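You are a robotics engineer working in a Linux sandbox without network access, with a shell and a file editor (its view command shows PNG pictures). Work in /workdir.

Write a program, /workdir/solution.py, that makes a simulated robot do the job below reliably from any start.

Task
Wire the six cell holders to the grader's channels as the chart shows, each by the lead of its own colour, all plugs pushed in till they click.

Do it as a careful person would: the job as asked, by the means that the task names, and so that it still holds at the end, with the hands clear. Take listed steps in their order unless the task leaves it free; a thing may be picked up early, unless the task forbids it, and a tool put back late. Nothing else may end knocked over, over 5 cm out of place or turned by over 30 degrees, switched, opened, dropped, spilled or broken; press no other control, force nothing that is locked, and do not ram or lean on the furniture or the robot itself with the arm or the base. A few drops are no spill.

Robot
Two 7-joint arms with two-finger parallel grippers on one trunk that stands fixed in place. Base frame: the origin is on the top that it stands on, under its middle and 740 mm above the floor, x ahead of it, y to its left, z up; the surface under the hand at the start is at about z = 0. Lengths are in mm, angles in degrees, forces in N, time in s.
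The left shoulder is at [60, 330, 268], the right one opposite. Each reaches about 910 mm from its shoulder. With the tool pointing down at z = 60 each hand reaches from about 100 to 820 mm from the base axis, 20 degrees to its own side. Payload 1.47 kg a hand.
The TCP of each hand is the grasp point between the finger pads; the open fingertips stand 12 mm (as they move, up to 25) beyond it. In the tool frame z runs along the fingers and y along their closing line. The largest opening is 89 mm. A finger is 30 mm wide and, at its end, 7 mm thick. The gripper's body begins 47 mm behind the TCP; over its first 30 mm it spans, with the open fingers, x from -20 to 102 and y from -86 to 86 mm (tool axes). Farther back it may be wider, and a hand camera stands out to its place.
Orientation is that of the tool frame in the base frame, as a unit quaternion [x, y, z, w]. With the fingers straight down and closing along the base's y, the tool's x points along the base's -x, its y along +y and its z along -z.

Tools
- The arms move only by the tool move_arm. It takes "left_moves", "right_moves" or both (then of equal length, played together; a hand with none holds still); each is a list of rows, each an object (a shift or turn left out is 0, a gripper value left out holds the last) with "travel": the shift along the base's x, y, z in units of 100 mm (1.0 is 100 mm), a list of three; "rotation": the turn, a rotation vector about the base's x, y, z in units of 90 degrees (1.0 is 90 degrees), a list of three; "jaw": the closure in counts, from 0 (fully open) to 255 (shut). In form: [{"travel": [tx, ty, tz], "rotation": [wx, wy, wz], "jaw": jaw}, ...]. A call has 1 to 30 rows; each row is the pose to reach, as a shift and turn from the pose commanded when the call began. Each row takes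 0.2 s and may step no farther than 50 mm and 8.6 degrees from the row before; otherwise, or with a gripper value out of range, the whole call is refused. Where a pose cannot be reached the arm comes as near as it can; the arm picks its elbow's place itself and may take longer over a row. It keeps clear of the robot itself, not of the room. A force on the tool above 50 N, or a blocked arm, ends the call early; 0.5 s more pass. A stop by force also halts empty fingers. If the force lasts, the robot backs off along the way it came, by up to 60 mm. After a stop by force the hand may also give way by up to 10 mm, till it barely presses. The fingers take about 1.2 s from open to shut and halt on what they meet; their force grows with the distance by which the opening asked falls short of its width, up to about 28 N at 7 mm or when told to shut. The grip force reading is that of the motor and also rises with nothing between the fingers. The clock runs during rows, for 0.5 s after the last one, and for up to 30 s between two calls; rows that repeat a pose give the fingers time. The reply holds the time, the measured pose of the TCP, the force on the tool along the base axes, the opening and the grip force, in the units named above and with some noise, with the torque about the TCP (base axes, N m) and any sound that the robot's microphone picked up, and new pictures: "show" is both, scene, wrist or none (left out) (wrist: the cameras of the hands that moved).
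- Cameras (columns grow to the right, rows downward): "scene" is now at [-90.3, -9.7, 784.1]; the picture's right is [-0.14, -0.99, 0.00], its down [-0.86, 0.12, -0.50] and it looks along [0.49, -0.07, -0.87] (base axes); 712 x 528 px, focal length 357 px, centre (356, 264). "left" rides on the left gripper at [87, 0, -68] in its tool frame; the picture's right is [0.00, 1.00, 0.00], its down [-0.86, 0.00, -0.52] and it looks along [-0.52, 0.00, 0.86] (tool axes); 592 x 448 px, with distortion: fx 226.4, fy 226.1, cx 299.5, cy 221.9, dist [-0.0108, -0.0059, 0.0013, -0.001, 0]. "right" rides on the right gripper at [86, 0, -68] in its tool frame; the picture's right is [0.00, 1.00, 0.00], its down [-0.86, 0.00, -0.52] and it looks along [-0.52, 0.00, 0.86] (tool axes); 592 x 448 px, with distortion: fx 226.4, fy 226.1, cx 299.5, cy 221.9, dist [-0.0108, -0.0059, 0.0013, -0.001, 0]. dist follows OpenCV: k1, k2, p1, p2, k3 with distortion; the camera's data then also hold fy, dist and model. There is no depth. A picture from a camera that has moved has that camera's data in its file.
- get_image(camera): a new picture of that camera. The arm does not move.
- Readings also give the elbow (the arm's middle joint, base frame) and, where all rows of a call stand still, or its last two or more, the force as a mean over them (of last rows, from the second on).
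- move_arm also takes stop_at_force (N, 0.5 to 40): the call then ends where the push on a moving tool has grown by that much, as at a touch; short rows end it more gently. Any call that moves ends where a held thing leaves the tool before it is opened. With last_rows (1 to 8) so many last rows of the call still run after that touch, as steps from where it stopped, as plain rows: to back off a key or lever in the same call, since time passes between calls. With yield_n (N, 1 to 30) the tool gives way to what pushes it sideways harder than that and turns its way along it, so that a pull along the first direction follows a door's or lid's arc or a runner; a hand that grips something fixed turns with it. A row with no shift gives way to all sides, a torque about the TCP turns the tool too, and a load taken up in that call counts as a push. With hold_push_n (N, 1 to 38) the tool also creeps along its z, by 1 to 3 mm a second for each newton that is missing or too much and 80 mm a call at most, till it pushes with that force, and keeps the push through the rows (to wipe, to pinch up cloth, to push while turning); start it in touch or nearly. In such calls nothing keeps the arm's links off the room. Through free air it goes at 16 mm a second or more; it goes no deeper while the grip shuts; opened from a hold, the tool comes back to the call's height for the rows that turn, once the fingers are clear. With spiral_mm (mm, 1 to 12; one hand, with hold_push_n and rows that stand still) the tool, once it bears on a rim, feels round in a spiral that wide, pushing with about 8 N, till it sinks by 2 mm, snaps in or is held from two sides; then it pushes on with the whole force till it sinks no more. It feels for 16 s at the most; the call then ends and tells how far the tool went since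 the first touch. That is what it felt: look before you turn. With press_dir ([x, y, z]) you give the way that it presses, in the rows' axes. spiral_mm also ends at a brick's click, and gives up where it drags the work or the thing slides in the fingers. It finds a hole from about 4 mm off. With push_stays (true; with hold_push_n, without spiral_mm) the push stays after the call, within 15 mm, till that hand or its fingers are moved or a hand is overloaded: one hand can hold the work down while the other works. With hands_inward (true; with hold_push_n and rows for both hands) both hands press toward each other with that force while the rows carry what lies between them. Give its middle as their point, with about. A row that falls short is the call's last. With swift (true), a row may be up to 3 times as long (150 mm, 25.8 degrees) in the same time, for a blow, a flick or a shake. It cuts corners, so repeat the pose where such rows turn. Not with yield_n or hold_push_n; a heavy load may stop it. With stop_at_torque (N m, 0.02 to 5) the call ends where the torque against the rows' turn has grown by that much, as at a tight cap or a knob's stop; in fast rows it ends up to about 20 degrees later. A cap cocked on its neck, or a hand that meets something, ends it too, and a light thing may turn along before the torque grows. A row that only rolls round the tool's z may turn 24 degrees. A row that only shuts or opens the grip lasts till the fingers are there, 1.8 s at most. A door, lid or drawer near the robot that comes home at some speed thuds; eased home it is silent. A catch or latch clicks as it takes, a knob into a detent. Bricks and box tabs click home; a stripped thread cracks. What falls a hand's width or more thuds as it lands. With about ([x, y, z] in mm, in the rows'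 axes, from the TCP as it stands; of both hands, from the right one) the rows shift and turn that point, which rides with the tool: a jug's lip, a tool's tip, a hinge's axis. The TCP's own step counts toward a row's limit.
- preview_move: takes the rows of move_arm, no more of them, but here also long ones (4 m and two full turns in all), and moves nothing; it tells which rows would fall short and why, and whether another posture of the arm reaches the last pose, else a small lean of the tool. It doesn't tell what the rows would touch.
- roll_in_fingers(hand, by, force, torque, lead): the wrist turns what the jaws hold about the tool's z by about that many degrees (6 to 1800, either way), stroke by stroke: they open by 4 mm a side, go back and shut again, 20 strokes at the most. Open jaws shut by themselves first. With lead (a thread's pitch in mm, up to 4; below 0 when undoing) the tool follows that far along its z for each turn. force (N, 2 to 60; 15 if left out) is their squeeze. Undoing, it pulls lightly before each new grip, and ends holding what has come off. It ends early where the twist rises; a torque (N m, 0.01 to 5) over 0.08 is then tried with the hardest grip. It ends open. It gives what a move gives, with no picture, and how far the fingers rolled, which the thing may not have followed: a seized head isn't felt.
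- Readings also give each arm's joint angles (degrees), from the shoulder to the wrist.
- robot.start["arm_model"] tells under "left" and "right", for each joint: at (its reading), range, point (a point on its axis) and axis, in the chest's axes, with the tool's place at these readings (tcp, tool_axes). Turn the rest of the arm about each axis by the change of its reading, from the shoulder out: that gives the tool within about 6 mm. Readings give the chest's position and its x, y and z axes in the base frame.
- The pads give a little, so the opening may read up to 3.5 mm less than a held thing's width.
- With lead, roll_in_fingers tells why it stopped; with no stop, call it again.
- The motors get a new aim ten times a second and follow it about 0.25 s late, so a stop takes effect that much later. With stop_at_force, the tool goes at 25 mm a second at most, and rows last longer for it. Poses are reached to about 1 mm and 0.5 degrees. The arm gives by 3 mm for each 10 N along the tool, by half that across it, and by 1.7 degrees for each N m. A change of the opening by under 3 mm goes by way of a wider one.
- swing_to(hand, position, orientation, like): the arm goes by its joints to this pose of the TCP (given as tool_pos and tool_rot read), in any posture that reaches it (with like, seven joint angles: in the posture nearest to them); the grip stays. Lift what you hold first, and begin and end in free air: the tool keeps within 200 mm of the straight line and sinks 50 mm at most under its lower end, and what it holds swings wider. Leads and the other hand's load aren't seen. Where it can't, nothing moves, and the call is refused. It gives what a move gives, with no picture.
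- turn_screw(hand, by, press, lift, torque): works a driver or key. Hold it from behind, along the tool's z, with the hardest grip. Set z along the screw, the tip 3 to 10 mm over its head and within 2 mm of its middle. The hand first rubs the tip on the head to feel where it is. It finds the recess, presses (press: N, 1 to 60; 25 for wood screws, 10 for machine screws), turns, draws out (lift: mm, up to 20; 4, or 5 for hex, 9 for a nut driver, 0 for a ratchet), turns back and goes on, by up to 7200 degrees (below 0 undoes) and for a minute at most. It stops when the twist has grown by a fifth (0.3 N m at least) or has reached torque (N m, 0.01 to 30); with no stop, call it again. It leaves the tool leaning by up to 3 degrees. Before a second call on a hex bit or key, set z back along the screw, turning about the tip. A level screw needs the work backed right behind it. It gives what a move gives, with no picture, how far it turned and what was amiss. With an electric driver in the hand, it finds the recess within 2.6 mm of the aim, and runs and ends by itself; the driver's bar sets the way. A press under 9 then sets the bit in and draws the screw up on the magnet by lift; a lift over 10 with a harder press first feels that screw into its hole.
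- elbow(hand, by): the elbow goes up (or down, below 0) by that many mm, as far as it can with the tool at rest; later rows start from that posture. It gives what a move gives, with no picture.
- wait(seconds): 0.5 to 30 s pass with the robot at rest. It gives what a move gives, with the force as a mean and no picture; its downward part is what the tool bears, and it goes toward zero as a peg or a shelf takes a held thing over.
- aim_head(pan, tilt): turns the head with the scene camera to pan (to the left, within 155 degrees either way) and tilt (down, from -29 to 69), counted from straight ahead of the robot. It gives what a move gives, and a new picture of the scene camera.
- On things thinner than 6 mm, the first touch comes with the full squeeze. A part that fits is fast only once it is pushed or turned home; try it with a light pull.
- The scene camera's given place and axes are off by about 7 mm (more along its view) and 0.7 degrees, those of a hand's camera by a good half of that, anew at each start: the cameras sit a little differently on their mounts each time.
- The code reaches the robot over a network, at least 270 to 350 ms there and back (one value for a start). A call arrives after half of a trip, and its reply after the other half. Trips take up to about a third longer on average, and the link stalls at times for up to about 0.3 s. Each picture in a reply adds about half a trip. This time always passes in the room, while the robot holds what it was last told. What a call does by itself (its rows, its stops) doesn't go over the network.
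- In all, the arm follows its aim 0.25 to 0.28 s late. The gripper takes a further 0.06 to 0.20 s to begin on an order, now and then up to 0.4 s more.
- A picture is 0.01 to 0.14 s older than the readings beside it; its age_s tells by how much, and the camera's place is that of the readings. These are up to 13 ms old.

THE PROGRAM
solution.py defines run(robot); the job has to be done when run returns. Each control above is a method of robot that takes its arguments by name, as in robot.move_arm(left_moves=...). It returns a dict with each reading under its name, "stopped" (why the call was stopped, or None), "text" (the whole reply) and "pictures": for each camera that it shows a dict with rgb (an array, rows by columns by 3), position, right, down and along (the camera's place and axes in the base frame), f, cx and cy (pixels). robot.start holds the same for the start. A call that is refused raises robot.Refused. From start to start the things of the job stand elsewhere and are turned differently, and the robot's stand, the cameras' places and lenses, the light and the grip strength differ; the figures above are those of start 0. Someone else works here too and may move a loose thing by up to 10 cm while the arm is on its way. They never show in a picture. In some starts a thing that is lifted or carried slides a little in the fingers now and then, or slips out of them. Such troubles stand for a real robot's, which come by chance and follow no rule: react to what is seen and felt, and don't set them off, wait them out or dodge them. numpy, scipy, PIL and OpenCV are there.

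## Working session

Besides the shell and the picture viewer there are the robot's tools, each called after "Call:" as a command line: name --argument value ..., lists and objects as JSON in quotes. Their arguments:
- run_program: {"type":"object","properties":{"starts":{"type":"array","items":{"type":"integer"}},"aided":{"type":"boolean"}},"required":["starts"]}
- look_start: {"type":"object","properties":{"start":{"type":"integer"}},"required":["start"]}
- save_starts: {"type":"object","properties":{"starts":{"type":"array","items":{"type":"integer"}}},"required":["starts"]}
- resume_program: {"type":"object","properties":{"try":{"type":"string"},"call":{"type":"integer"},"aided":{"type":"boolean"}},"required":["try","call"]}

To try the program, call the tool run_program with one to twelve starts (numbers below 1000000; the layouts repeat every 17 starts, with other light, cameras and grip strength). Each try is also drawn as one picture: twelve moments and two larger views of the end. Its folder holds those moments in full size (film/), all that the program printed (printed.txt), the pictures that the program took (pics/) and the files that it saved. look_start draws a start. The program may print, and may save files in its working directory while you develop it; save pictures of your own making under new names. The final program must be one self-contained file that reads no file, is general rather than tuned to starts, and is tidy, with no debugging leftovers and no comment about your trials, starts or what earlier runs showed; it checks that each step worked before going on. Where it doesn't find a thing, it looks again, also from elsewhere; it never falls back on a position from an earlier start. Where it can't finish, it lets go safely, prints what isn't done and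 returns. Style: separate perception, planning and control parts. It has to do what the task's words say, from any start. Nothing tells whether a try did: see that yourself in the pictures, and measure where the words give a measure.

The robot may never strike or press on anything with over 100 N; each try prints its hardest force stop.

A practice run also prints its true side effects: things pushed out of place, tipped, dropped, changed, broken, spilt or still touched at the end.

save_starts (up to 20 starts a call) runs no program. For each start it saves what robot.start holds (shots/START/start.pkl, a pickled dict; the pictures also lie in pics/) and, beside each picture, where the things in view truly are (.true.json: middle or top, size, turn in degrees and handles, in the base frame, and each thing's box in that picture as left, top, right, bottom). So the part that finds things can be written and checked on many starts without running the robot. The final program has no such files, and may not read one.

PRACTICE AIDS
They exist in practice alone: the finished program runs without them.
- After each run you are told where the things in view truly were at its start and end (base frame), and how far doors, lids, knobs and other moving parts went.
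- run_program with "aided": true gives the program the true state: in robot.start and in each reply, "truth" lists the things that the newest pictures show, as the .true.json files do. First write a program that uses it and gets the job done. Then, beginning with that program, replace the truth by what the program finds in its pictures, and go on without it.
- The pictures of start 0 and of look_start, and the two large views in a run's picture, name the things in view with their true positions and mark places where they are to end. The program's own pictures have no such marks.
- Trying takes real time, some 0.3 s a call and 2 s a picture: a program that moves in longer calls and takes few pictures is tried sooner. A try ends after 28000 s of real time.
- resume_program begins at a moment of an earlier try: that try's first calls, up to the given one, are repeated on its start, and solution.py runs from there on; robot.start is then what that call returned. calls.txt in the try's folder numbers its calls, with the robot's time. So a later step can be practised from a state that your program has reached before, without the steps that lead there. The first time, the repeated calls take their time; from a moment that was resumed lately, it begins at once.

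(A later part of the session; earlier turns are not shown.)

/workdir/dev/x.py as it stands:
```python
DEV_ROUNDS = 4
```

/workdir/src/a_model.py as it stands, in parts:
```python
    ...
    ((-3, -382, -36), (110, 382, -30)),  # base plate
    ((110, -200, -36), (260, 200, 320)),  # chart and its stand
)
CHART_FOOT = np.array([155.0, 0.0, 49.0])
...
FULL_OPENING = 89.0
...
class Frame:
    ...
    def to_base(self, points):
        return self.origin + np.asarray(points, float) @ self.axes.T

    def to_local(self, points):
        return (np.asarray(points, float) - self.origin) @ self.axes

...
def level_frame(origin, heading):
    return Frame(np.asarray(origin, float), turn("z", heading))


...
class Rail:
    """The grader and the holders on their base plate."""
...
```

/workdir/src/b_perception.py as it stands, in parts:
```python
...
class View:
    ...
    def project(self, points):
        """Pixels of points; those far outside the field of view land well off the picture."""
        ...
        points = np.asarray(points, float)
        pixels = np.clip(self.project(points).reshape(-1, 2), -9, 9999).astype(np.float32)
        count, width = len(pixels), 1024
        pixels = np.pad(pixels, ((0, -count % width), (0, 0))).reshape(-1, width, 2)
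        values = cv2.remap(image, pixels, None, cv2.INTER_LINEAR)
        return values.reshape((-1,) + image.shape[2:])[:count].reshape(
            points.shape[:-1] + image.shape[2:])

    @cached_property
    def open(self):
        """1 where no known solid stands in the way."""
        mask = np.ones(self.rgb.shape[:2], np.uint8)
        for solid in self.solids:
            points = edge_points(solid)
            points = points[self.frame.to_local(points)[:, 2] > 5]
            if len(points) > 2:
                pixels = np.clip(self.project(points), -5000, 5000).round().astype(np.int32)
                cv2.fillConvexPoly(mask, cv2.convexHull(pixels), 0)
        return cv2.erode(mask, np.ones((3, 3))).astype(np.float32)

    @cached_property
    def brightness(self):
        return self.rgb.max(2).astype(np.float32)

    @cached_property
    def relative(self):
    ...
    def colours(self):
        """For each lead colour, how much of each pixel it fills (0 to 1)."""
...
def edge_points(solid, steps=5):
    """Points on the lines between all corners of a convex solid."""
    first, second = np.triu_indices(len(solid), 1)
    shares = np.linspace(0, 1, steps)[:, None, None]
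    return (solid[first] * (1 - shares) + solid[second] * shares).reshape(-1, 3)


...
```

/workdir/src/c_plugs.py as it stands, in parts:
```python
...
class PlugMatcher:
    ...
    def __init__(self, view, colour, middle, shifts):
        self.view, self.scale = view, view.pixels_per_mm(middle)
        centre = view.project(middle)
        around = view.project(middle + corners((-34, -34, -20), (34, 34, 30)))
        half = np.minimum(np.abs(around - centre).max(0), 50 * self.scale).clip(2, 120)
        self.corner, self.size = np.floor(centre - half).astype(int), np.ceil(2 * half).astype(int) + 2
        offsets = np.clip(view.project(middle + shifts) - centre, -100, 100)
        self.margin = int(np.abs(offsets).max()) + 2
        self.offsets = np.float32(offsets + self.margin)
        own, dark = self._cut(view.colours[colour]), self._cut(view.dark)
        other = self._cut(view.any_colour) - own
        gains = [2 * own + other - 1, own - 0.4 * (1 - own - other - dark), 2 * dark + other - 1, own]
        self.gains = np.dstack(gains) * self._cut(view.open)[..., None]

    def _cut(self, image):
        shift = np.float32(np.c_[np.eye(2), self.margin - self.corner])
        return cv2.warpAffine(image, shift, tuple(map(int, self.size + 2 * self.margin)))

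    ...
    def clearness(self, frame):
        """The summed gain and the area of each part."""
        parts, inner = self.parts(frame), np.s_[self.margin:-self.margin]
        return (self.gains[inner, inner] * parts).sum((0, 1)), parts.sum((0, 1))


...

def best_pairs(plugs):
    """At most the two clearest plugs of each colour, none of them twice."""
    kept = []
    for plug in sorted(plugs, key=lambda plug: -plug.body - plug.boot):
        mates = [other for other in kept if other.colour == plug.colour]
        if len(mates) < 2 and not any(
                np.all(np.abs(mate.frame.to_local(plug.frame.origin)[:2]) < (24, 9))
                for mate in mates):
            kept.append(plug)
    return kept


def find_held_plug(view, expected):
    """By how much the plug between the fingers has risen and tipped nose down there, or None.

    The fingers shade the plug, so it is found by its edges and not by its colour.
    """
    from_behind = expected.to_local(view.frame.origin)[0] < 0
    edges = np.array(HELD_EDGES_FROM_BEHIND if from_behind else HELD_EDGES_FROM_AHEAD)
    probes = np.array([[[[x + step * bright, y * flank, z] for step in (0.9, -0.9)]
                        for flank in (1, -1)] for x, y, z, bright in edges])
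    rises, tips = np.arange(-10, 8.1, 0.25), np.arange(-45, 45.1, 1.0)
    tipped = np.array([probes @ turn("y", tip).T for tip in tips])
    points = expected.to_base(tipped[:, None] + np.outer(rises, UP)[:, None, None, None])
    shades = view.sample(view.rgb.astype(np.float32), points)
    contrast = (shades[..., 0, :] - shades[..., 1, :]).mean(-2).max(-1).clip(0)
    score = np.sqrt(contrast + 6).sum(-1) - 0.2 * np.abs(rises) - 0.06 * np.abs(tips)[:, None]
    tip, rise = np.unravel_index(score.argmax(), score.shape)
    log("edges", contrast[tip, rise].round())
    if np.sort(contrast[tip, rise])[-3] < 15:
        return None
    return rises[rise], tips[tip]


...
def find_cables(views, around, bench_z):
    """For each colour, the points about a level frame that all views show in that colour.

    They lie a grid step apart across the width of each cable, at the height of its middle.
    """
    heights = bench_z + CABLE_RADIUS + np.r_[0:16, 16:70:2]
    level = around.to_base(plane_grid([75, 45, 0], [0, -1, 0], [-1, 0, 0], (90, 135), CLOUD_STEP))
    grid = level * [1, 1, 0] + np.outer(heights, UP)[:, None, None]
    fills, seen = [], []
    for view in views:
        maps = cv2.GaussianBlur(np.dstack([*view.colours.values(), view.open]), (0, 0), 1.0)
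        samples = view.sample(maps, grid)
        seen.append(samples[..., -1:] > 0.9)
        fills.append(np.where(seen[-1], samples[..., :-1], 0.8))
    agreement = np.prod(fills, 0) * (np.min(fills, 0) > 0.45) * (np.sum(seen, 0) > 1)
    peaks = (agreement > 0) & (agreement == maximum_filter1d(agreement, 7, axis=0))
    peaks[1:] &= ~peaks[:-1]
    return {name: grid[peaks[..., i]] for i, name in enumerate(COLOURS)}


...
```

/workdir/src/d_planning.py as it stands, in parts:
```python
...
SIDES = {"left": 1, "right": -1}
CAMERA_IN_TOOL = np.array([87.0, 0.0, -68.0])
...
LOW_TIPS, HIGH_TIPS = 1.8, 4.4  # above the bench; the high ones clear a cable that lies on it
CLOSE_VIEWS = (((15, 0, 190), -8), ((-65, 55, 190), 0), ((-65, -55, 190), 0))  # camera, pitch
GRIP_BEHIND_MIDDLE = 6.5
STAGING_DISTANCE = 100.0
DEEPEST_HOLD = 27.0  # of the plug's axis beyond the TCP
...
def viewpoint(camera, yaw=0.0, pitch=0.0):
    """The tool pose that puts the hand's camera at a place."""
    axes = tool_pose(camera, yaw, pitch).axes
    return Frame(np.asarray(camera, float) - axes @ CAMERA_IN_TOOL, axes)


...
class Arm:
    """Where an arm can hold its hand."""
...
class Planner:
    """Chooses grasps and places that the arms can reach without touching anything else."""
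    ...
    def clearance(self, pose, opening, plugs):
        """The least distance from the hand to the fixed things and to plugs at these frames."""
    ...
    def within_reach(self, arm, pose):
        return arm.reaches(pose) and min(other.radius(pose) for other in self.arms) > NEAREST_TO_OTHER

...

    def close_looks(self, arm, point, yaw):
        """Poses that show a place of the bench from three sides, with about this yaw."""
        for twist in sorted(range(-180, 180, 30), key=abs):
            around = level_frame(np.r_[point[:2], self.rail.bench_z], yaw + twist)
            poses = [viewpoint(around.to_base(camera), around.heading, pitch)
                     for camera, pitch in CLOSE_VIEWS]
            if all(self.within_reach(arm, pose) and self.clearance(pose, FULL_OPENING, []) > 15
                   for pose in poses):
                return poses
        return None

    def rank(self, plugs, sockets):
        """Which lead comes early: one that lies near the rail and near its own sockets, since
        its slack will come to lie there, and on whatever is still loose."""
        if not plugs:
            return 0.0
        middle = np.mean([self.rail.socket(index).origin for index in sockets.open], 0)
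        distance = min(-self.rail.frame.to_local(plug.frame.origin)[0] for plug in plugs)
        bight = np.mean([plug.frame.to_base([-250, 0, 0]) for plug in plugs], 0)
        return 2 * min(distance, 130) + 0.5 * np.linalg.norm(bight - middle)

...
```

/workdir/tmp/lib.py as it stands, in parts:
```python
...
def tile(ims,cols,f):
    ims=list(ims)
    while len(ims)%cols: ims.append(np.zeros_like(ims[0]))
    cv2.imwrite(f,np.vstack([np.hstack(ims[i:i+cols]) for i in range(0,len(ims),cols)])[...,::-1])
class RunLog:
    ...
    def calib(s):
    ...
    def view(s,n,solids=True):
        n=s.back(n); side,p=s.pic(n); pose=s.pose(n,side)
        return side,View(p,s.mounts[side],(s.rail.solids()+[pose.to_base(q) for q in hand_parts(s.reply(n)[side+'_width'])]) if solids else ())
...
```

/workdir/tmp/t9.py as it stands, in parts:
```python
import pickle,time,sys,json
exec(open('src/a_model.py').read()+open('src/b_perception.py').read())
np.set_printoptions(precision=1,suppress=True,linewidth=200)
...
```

View /workdir/tmp/a.png

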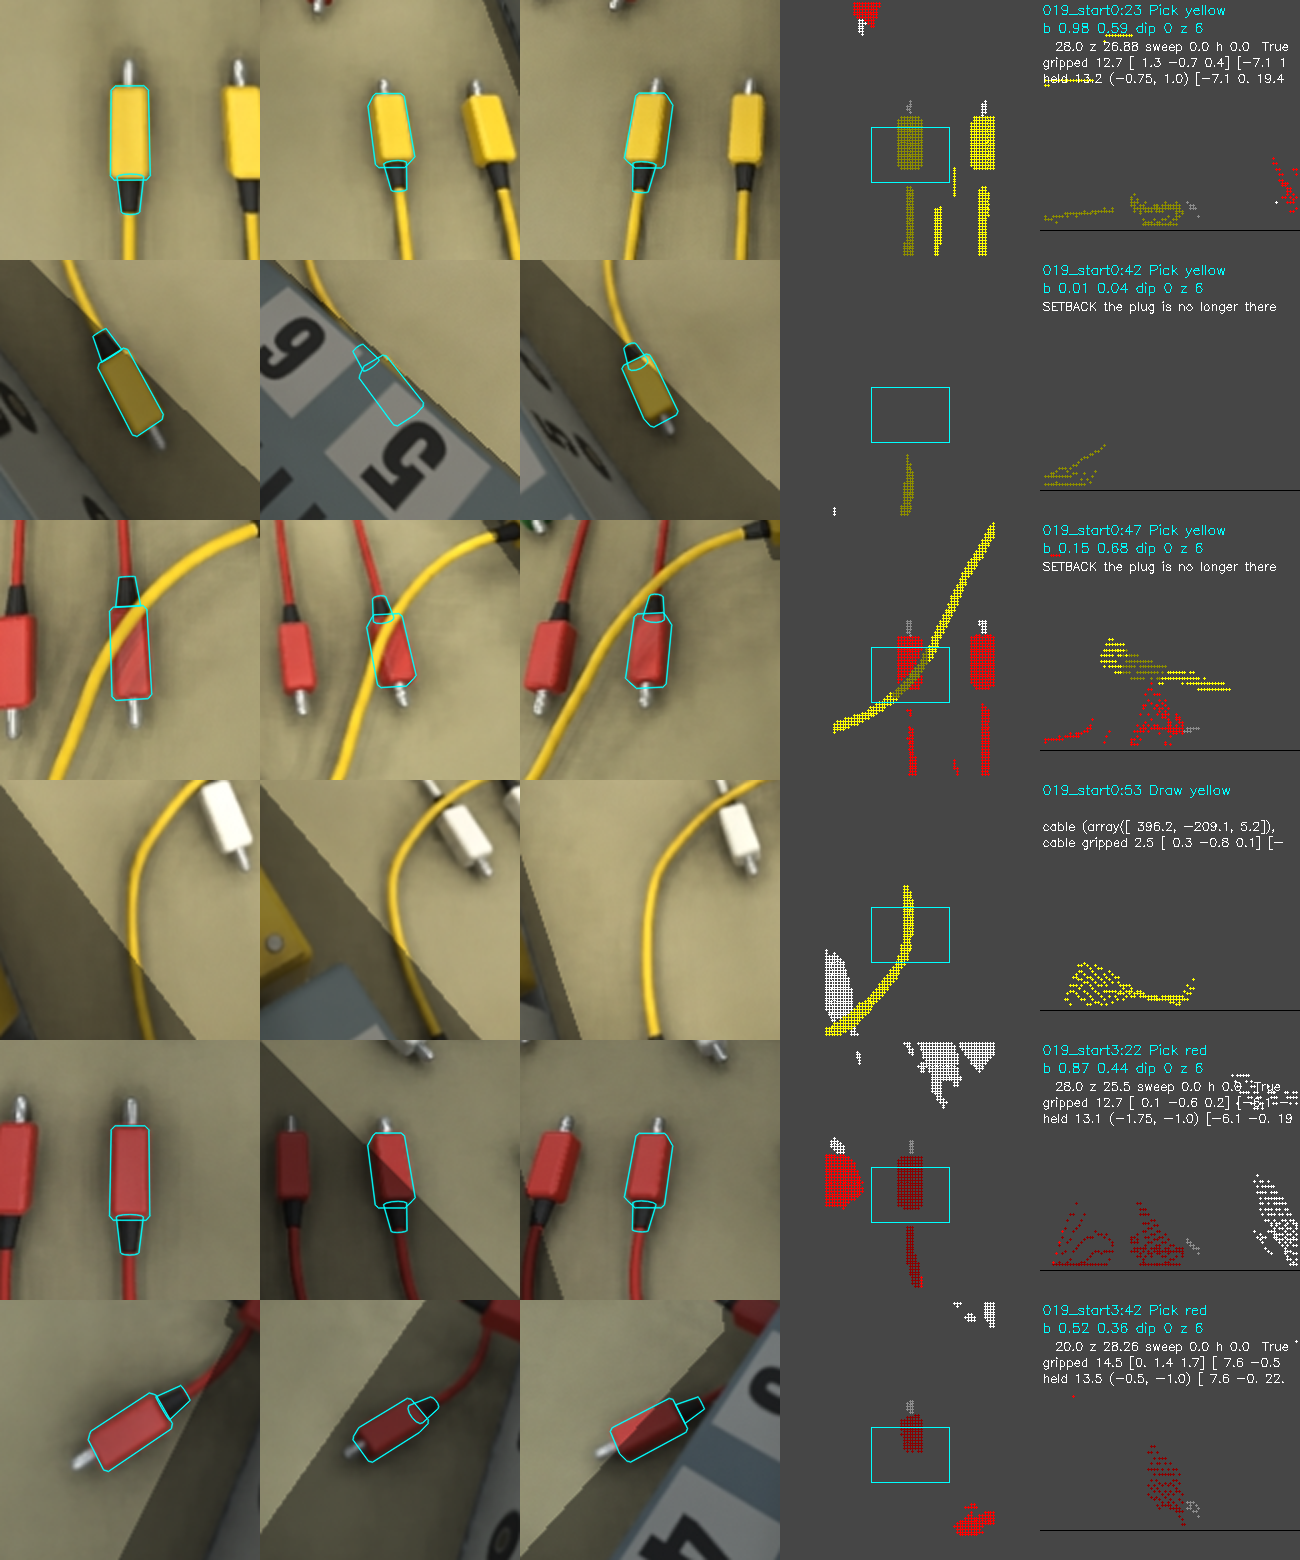

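```bash
cd /workdir && python - <<'E'
s=open('src/b_perception.py').read()
a=s.index('        mask = np.ones(self.rgb.shape[:2], np.uint8)\n        for solid'); b=s.index('    @cached_property\n    def brightness')
s=s[:a]+'''        mask = np.ones(self.rgb.shape[:2], np.uint8)
        for solid in self.solids:
            local = self.frame.to_local(edge_points(solid))
            local = local[local[:, 2] > 5]
            if len(local) > 2:
                unbent = local[:, :2] / local[:, 2:] * self.focal + self.centre
                cv2.fillConvexPoly(mask, cv2.convexHull(unbent.round().astype(np.int32)), 0)
        pixels = np.dstack(np.indices(mask.shape)[::-1])
        rays = np.dstack([(pixels - self.centre) / self.focal, np.ones(mask.shape)])
        unbent = 2 * pixels - self.project(self.frame.to_base(100 * rays))
        mask = cv2.remap(mask, np.float32(unbent), None, cv2.INTER_NEAREST, borderMode=cv2.BORDER_REPLICATE)
        return cv2.erode(mask, np.ones((3, 3))).astype(np.float32)

'''+s[b:]
open('src/b_perception.py','w').write(s)
s=open('src/a_model.py').read()
s=s.replace("    ((110, -200, -36), (260, 200, 320)),  # chart and its stand\n","    ((110, -200, -36), (260, 200, 60)),  # the chart's stand\n    ((145, -200, 60), (260, 200, 320)),  # chart\n")
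open('src/a_model.py','w').write(s)
s=open('src/c_plugs.py').read()
s=s.replace('''        self.gains = np.dstack(gains) * self._cut(view.open)[..., None]
''','''        self.open = self._cut(view.open)[..., None]
        self.gains = np.dstack(gains) * self.open
''')
s=s.replace('''        """The summed gain and the area of each part."""
        parts, inner = self.parts(frame), np.s_[self.margin:-self.margin]
        return (self.gains[inner, inner] * parts).sum((0, 1)), parts.sum((0, 1))
''','''        """The summed gain and the area of each part; what is hidden counts a little."""
        parts, inner = self.parts(frame), np.s_[self.margin:-self.margin]
        return [(image[inner, inner] * parts).sum((0, 1)) for image in (self.gains, 0.3 + 0.7 * self.open)]
''')
a=s.index('def best_pairs('); b=s.index('def find_held_plug(')
s=s[:a]+'''def best_pairs(plugs):
    """At most the two clearest plugs of each colour, and only one at a place."""
    kept = []
    for plug in sorted(plugs, key=lambda plug: -plug.body - 0.3 * plug.boot):
        offsets = [np.abs(other.frame.to_local(plug.frame.origin)[:2]) for other in kept]
        if sum(other.colour == plug.colour for other in kept) < 2 and not any(
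                np.all(offset < ((24, 9) if other.colour == plug.colour else (12, 6)))
                for other, offset in zip(kept, offsets)):
            kept.append(plug)
    return kept


'''+s[b:]
s=s.replace("np.r_[0:16, 16:70:2]","np.r_[0:16, 16:55:2]")
open('src/c_plugs.py','w').write(s)
s=open('src/d_planning.py').read()
old=s[s.index('    def close_looks('):s.index('    def rank(')]
new='''    def close_looks(self, arm, point, yaw):
        """Poses that show a place of the bench from three sides, with about this yaw."""
        hidden_from = max(-self.rail.frame.to_local(point)[0] - 30, 0)
        for twist in sorted(range(-180, 180, 20), key=abs):
            around = level_frame(np.r_[point[:2], self.rail.bench_z], yaw + twist)
            poses = [viewpoint(around.to_base(camera), around.heading, pitch)
                     for camera, pitch in CLOSE_VIEWS]
            if all(self.rail.frame.to_local(pose.to_base(CAMERA_IN_TOOL))[0] < hidden_from
                   and self.within_reach(arm, pose) and self.clearance(pose, FULL_OPENING, []) > 12
                   for pose in poses):
                return poses
        return None

'''
s=s.replace(old,new)
open('src/d_planning.py','w').write(s)
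E
cat > tmp/lookmap.py <<'E'
exec(open('/workdir/tmp/lib.py').read())
for face,hd in ((445,0),(392,0)):
  rail=Rail(level_frame([face,-55,36],hd),{})
  arms=[Arm(s,level_frame([60,330*g,268],0)) for s,g in SIDES.items()]; P=Planner(rail,arms)
  for x in (face-8,face-15,face-30,face-60,300,250,200,150,110,70):
    print(x,' '.join(''.join(a.side[0] if P.close_looks(a,np.array([x,y,0.]),90*SIDES[a.side]) else '.' for a in arms) for y in range(500,-551,-50)))
E
python tmp/lookmap.py; python tmp/look.py tmp/a.png runs/019_start0:42,53 runs/019_start3:22,42
```

```text
437 .. .. .. .. .. .. .. .. .. .. .. .. .. .. .. .. .. .. .. .. .. ..
430 l. l. l. l. l. l. l. lr lr lr lr lr lr lr .r .r .r .r .r .r .r .r
415 l. l. l. l. l. l. lr lr lr lr lr lr lr lr lr .r .r .r .r .r .r .r
385 l. l. l. l. l. lr lr lr lr lr lr lr lr lr lr lr .r .r .r .r .r .r
300 l. l. l. l. lr lr lr lr lr lr lr lr lr lr lr lr lr .r .r .r .r .r
250 l. l. .. .. .r lr lr lr lr lr lr lr lr lr lr lr l. .. .. .r .r .r
200 l. .. .. .. .. .. .r lr lr lr lr lr lr lr l. .. .. .. .. .. .r .r
150 .. .. .. .. .. .. .. lr lr lr .. lr lr lr .. .. .. .. .. .. .. .r
110 .. .. .. .. .. .. .. .. .. .. .. .. .. .. .. .. .. .. .. .. .. .r
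70 .. .. .. .. .. .. .. .. .. .. .. .. .. .. .. .. .. .. .. .. .. .r
384 .. .. .. .. .. .. .. .. .. .. .. .. .. .. .. .. .. .. .. .. .. ..
377 l. l. l. l. l. l. lr lr lr lr lr lr lr lr lr .r .r .r .r .r .r .r
362 l. l. l. l. l. lr lr lr lr lr lr lr lr lr lr lr .r .r .r .r .r .r
332 l. l. l. l. lr lr lr lr lr lr lr lr lr lr lr lr lr .r .r .r .r .r
300 l. l. l. l. lr lr lr lr lr lr lr lr lr lr lr lr lr .r .r .r .r .r
250 l. l. .. .. .r lr lr lr lr lr lr lr lr lr lr lr l. .. .. .r .r .r
200 l. .. .. .. .. .. .r lr lr lr lr lr lr lr l. .. .. .. .. .. .r .r
150 .. .. .. .. .. .. .. lr lr lr .. lr lr lr .. .. .. .. .. .. .. .r
110 .. .. .. .. .. .. .. .. .. .. .. .. .. .. .. .. .. .. .. .. .. .r
70 .. .. .. .. .. .. .. .. .. .. .. .. .. .. .. .. .. .. .. .. .. .r
```

View /workdir/tmp/a.png

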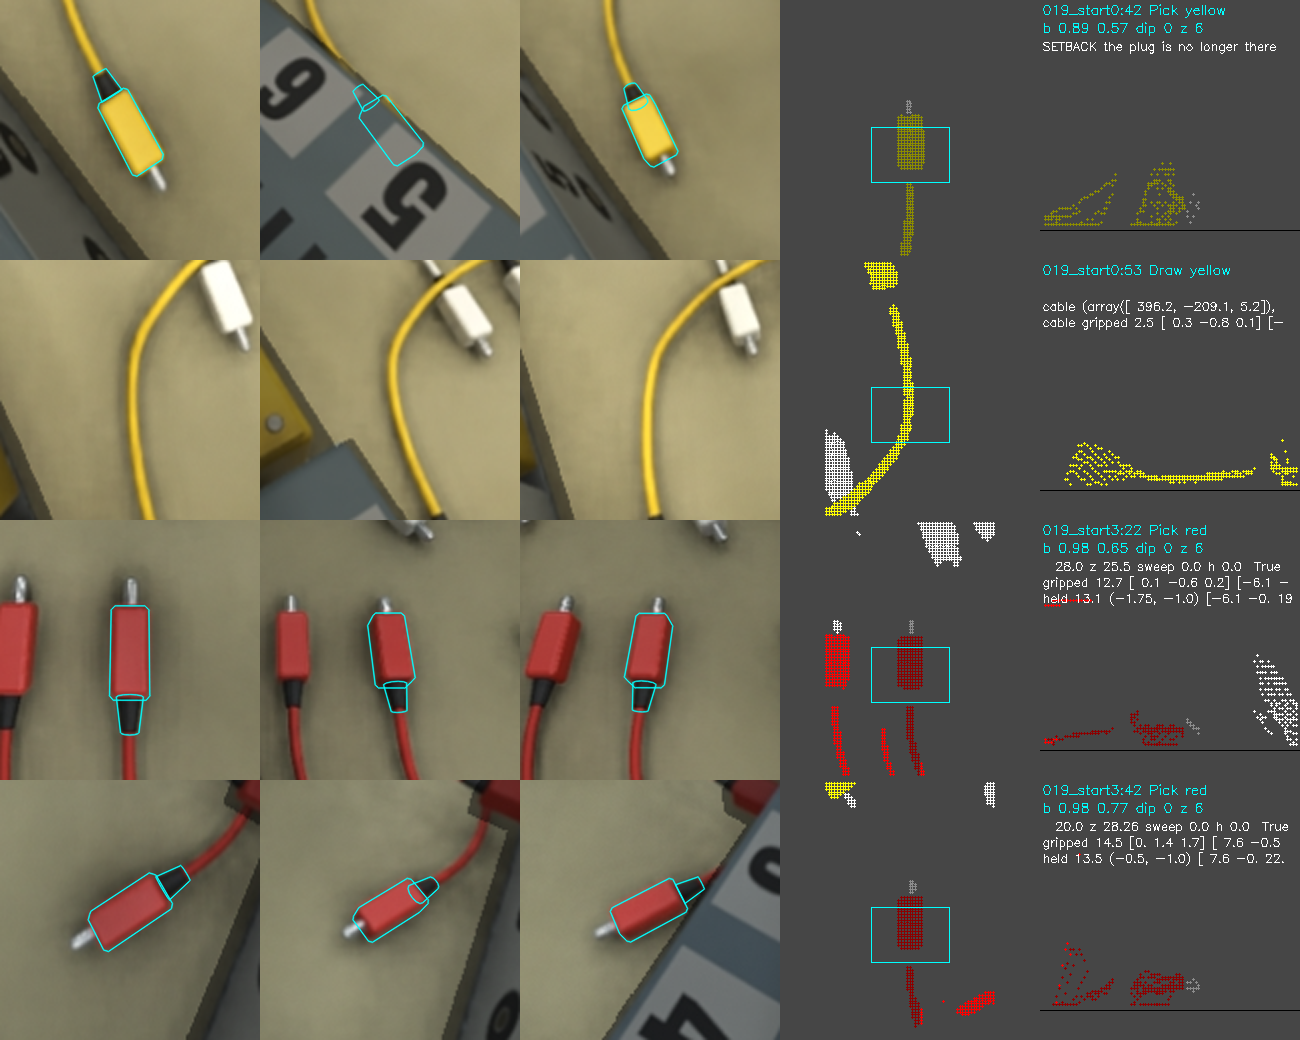

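```bash
cd /workdir && cat > tmp/t.py <<'E'
exec(open('/workdir/tmp/lib.py').read())
ims=[]
for d,ns in (('runs/019_start3',(20,21,22)),('runs/019_start0',(51,52,53))):
    L=RunLog(d); L.calib()
    vs=[L.view(n)[1] for n in ns]
    ims+=[v.rgb[::-1,::-1] for v in vs]+[(np.dstack([v.colours['white']*v.open,v.colours['white'],v.colours['white']])*255).astype(np.uint8)[::-1,::-1] for v in vs]
tile(ims,3,'tmp/a.png')
E
python tmp/t.py
```

```text
(no output)
```

View /workdir/tmp/a.png

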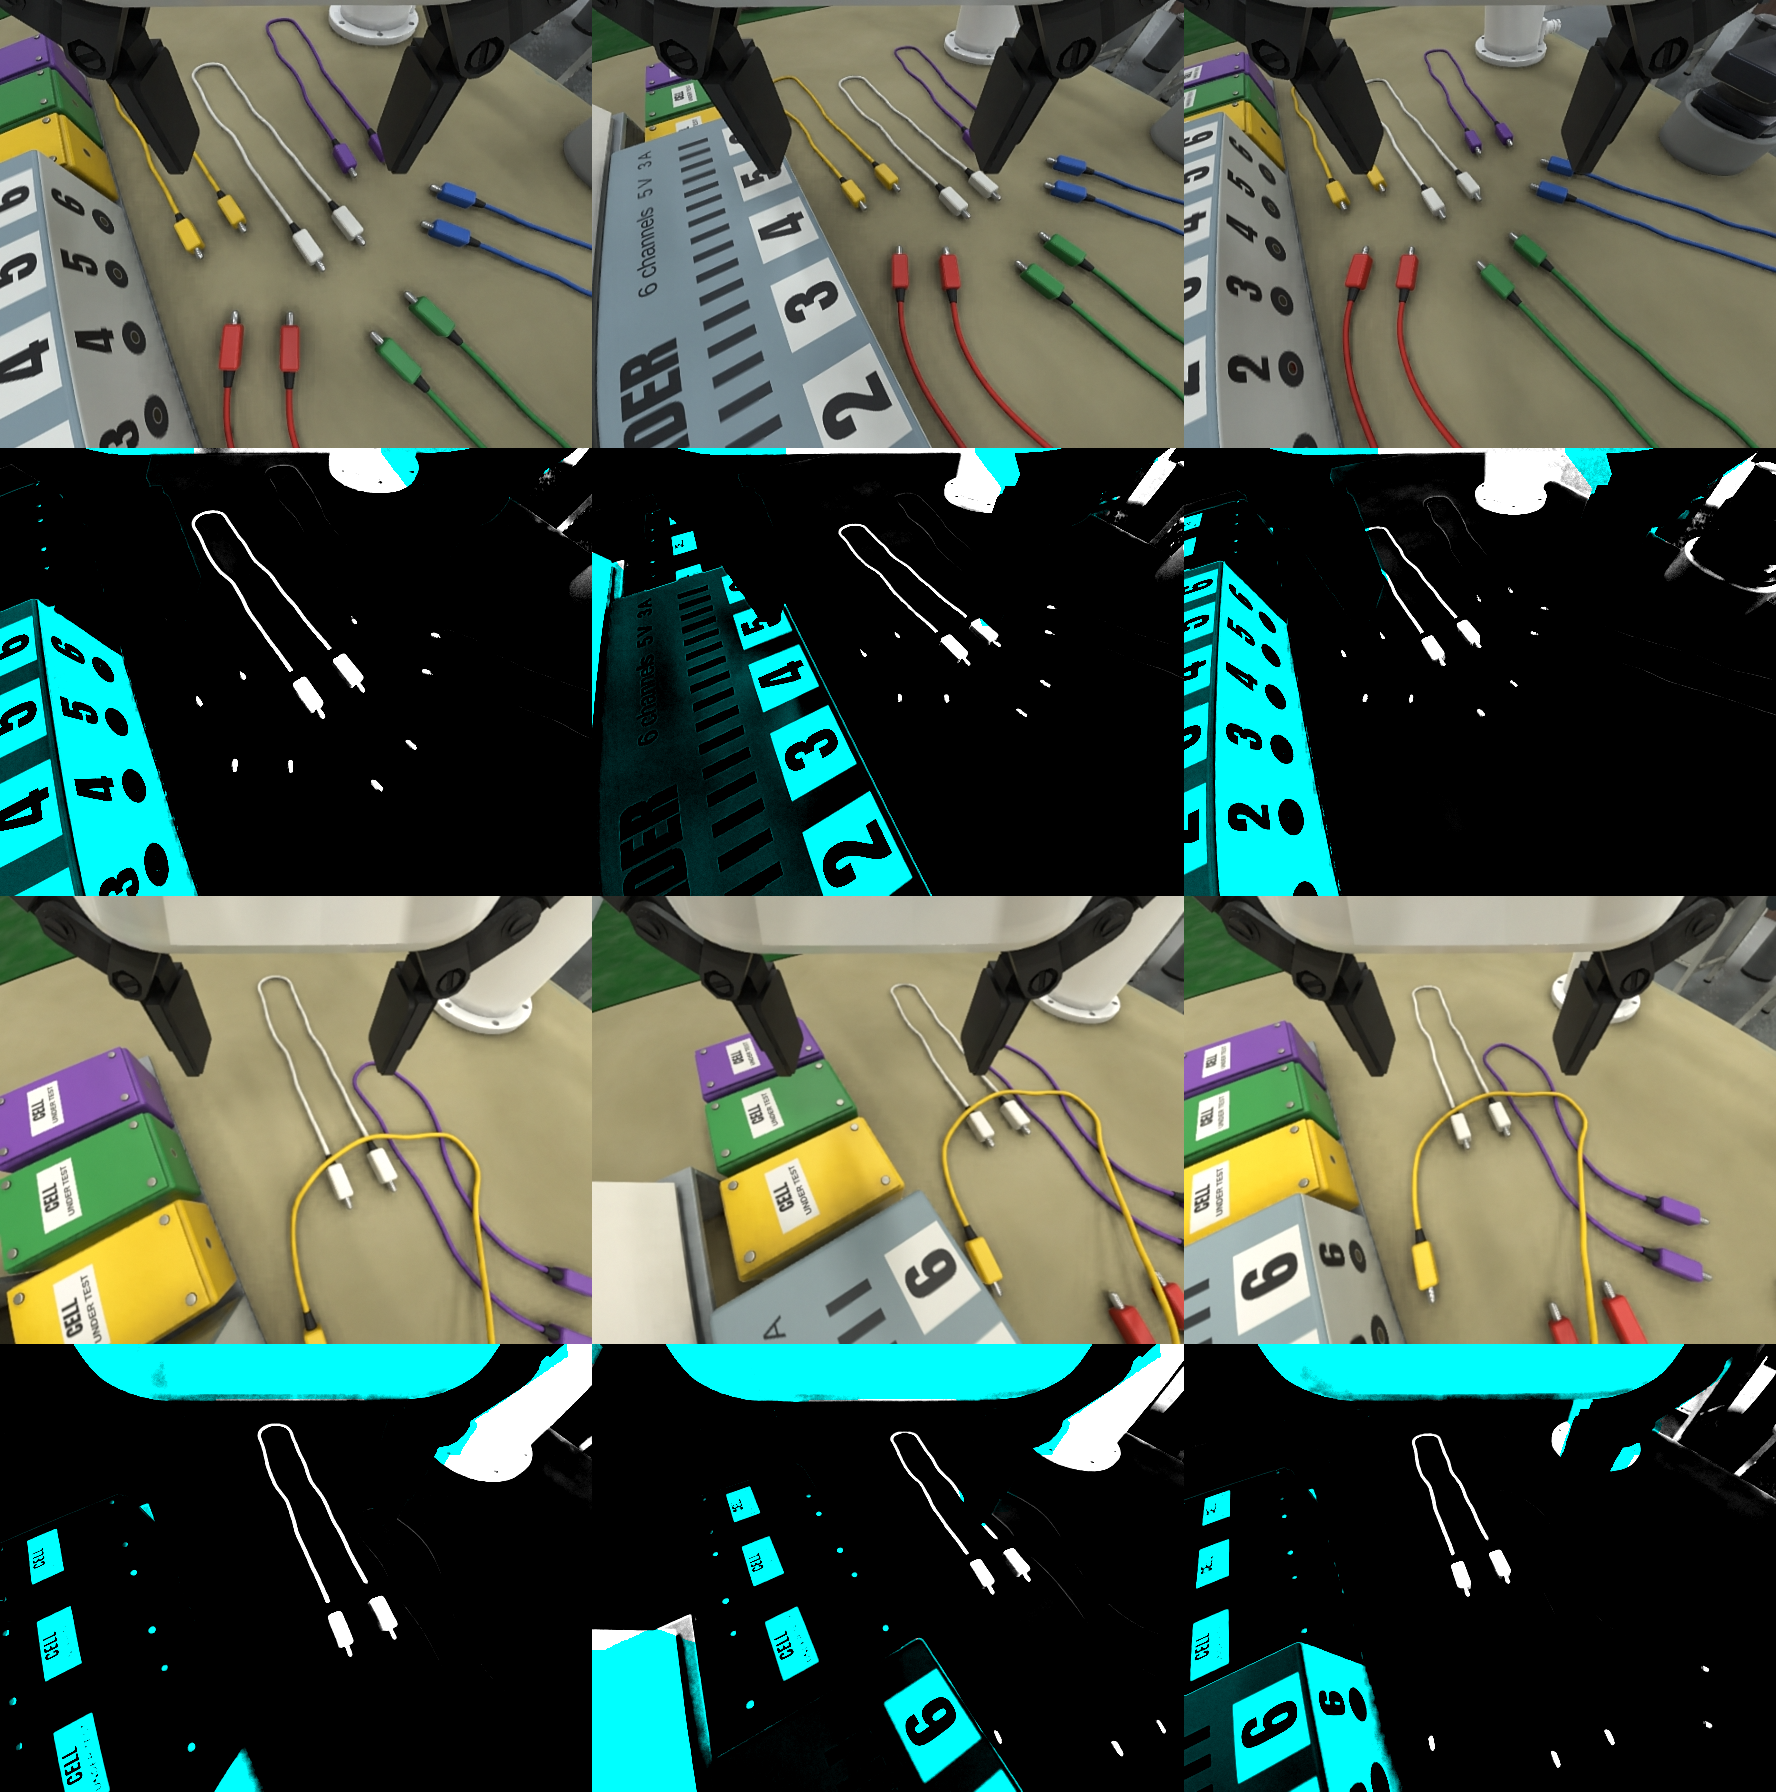

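```bash
cd /workdir && python - <<'E'
s=open('src/d_planning.py').read()
s=s.replace('''        for twist in sorted(range(-180, 180, 20), key=abs):
            around = level_frame(np.r_[point[:2], self.rail.bench_z], yaw + twist)
            poses = [viewpoint(around.to_base(camera), around.heading, pitch)
''','''        for shift, twist in product(CLOSE_SHIFTS, sorted(range(-180, 180, 20), key=abs)):
            around = level_frame(np.r_[point[:2], self.rail.bench_z], yaw + twist)
            poses = [viewpoint(around.to_base(np.add(camera, [*shift, 0])), around.heading, pitch)
''')
s=s.replace("# camera, pitch\n","# camera, pitch\nCLOSE_SHIFTS = ((0, 0), (0, 45), (0, -45), (-45, 0), (-30, 90), (-30, -90), (-90, 0))\n")
open('src/d_planning.py','w').write(s)
E
time python tmp/lookmap.py | head -10; python tmp/dry.py 1 | tail -2; echo "DEV_ROUNDS = 20" > dev/x.py; dev/build.sh dev/x.py
```

```text
437 l. l. l. l. l. lr lr lr lr lr lr lr lr lr lr lr .r .r .r .r .r .r
430 l. l. l. l. l. lr lr lr lr lr lr lr lr lr lr lr .r .r .r .r .r .r
415 l. l. l. l. lr lr lr lr lr lr lr lr lr lr lr lr lr .r .r .r .r .r
385 l. l. l. l. lr lr lr lr lr lr lr lr lr lr lr lr lr .r .r .r .r .r
300 l. l. l. lr lr lr lr lr lr lr lr lr lr lr lr lr lr lr .r .r .r .r
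250 l. l. l. lr lr lr lr lr lr lr lr lr lr lr lr lr lr lr .r .r .r .r
200 l. l. l. .r .r lr lr lr lr lr lr lr lr lr lr lr l. l. .r .r .r .r
150 l. l. .. .. .. .. lr lr lr lr lr lr lr lr lr .. .. .. .. .r .r .r
110 l. .. .. .. .. .. .r lr lr lr lr lr lr lr l. .. .. .. .. .. .r .r
70 l. .. .. .. .. .. .. .r .r .. .. .. l. l. .. .. .. .. .. .. .r .r
All six leads are plugged in as the chart shows.
559 calls
1828 solution.py
real	0m28.836s
user	0m28.774s
sys	0m0.039s
```

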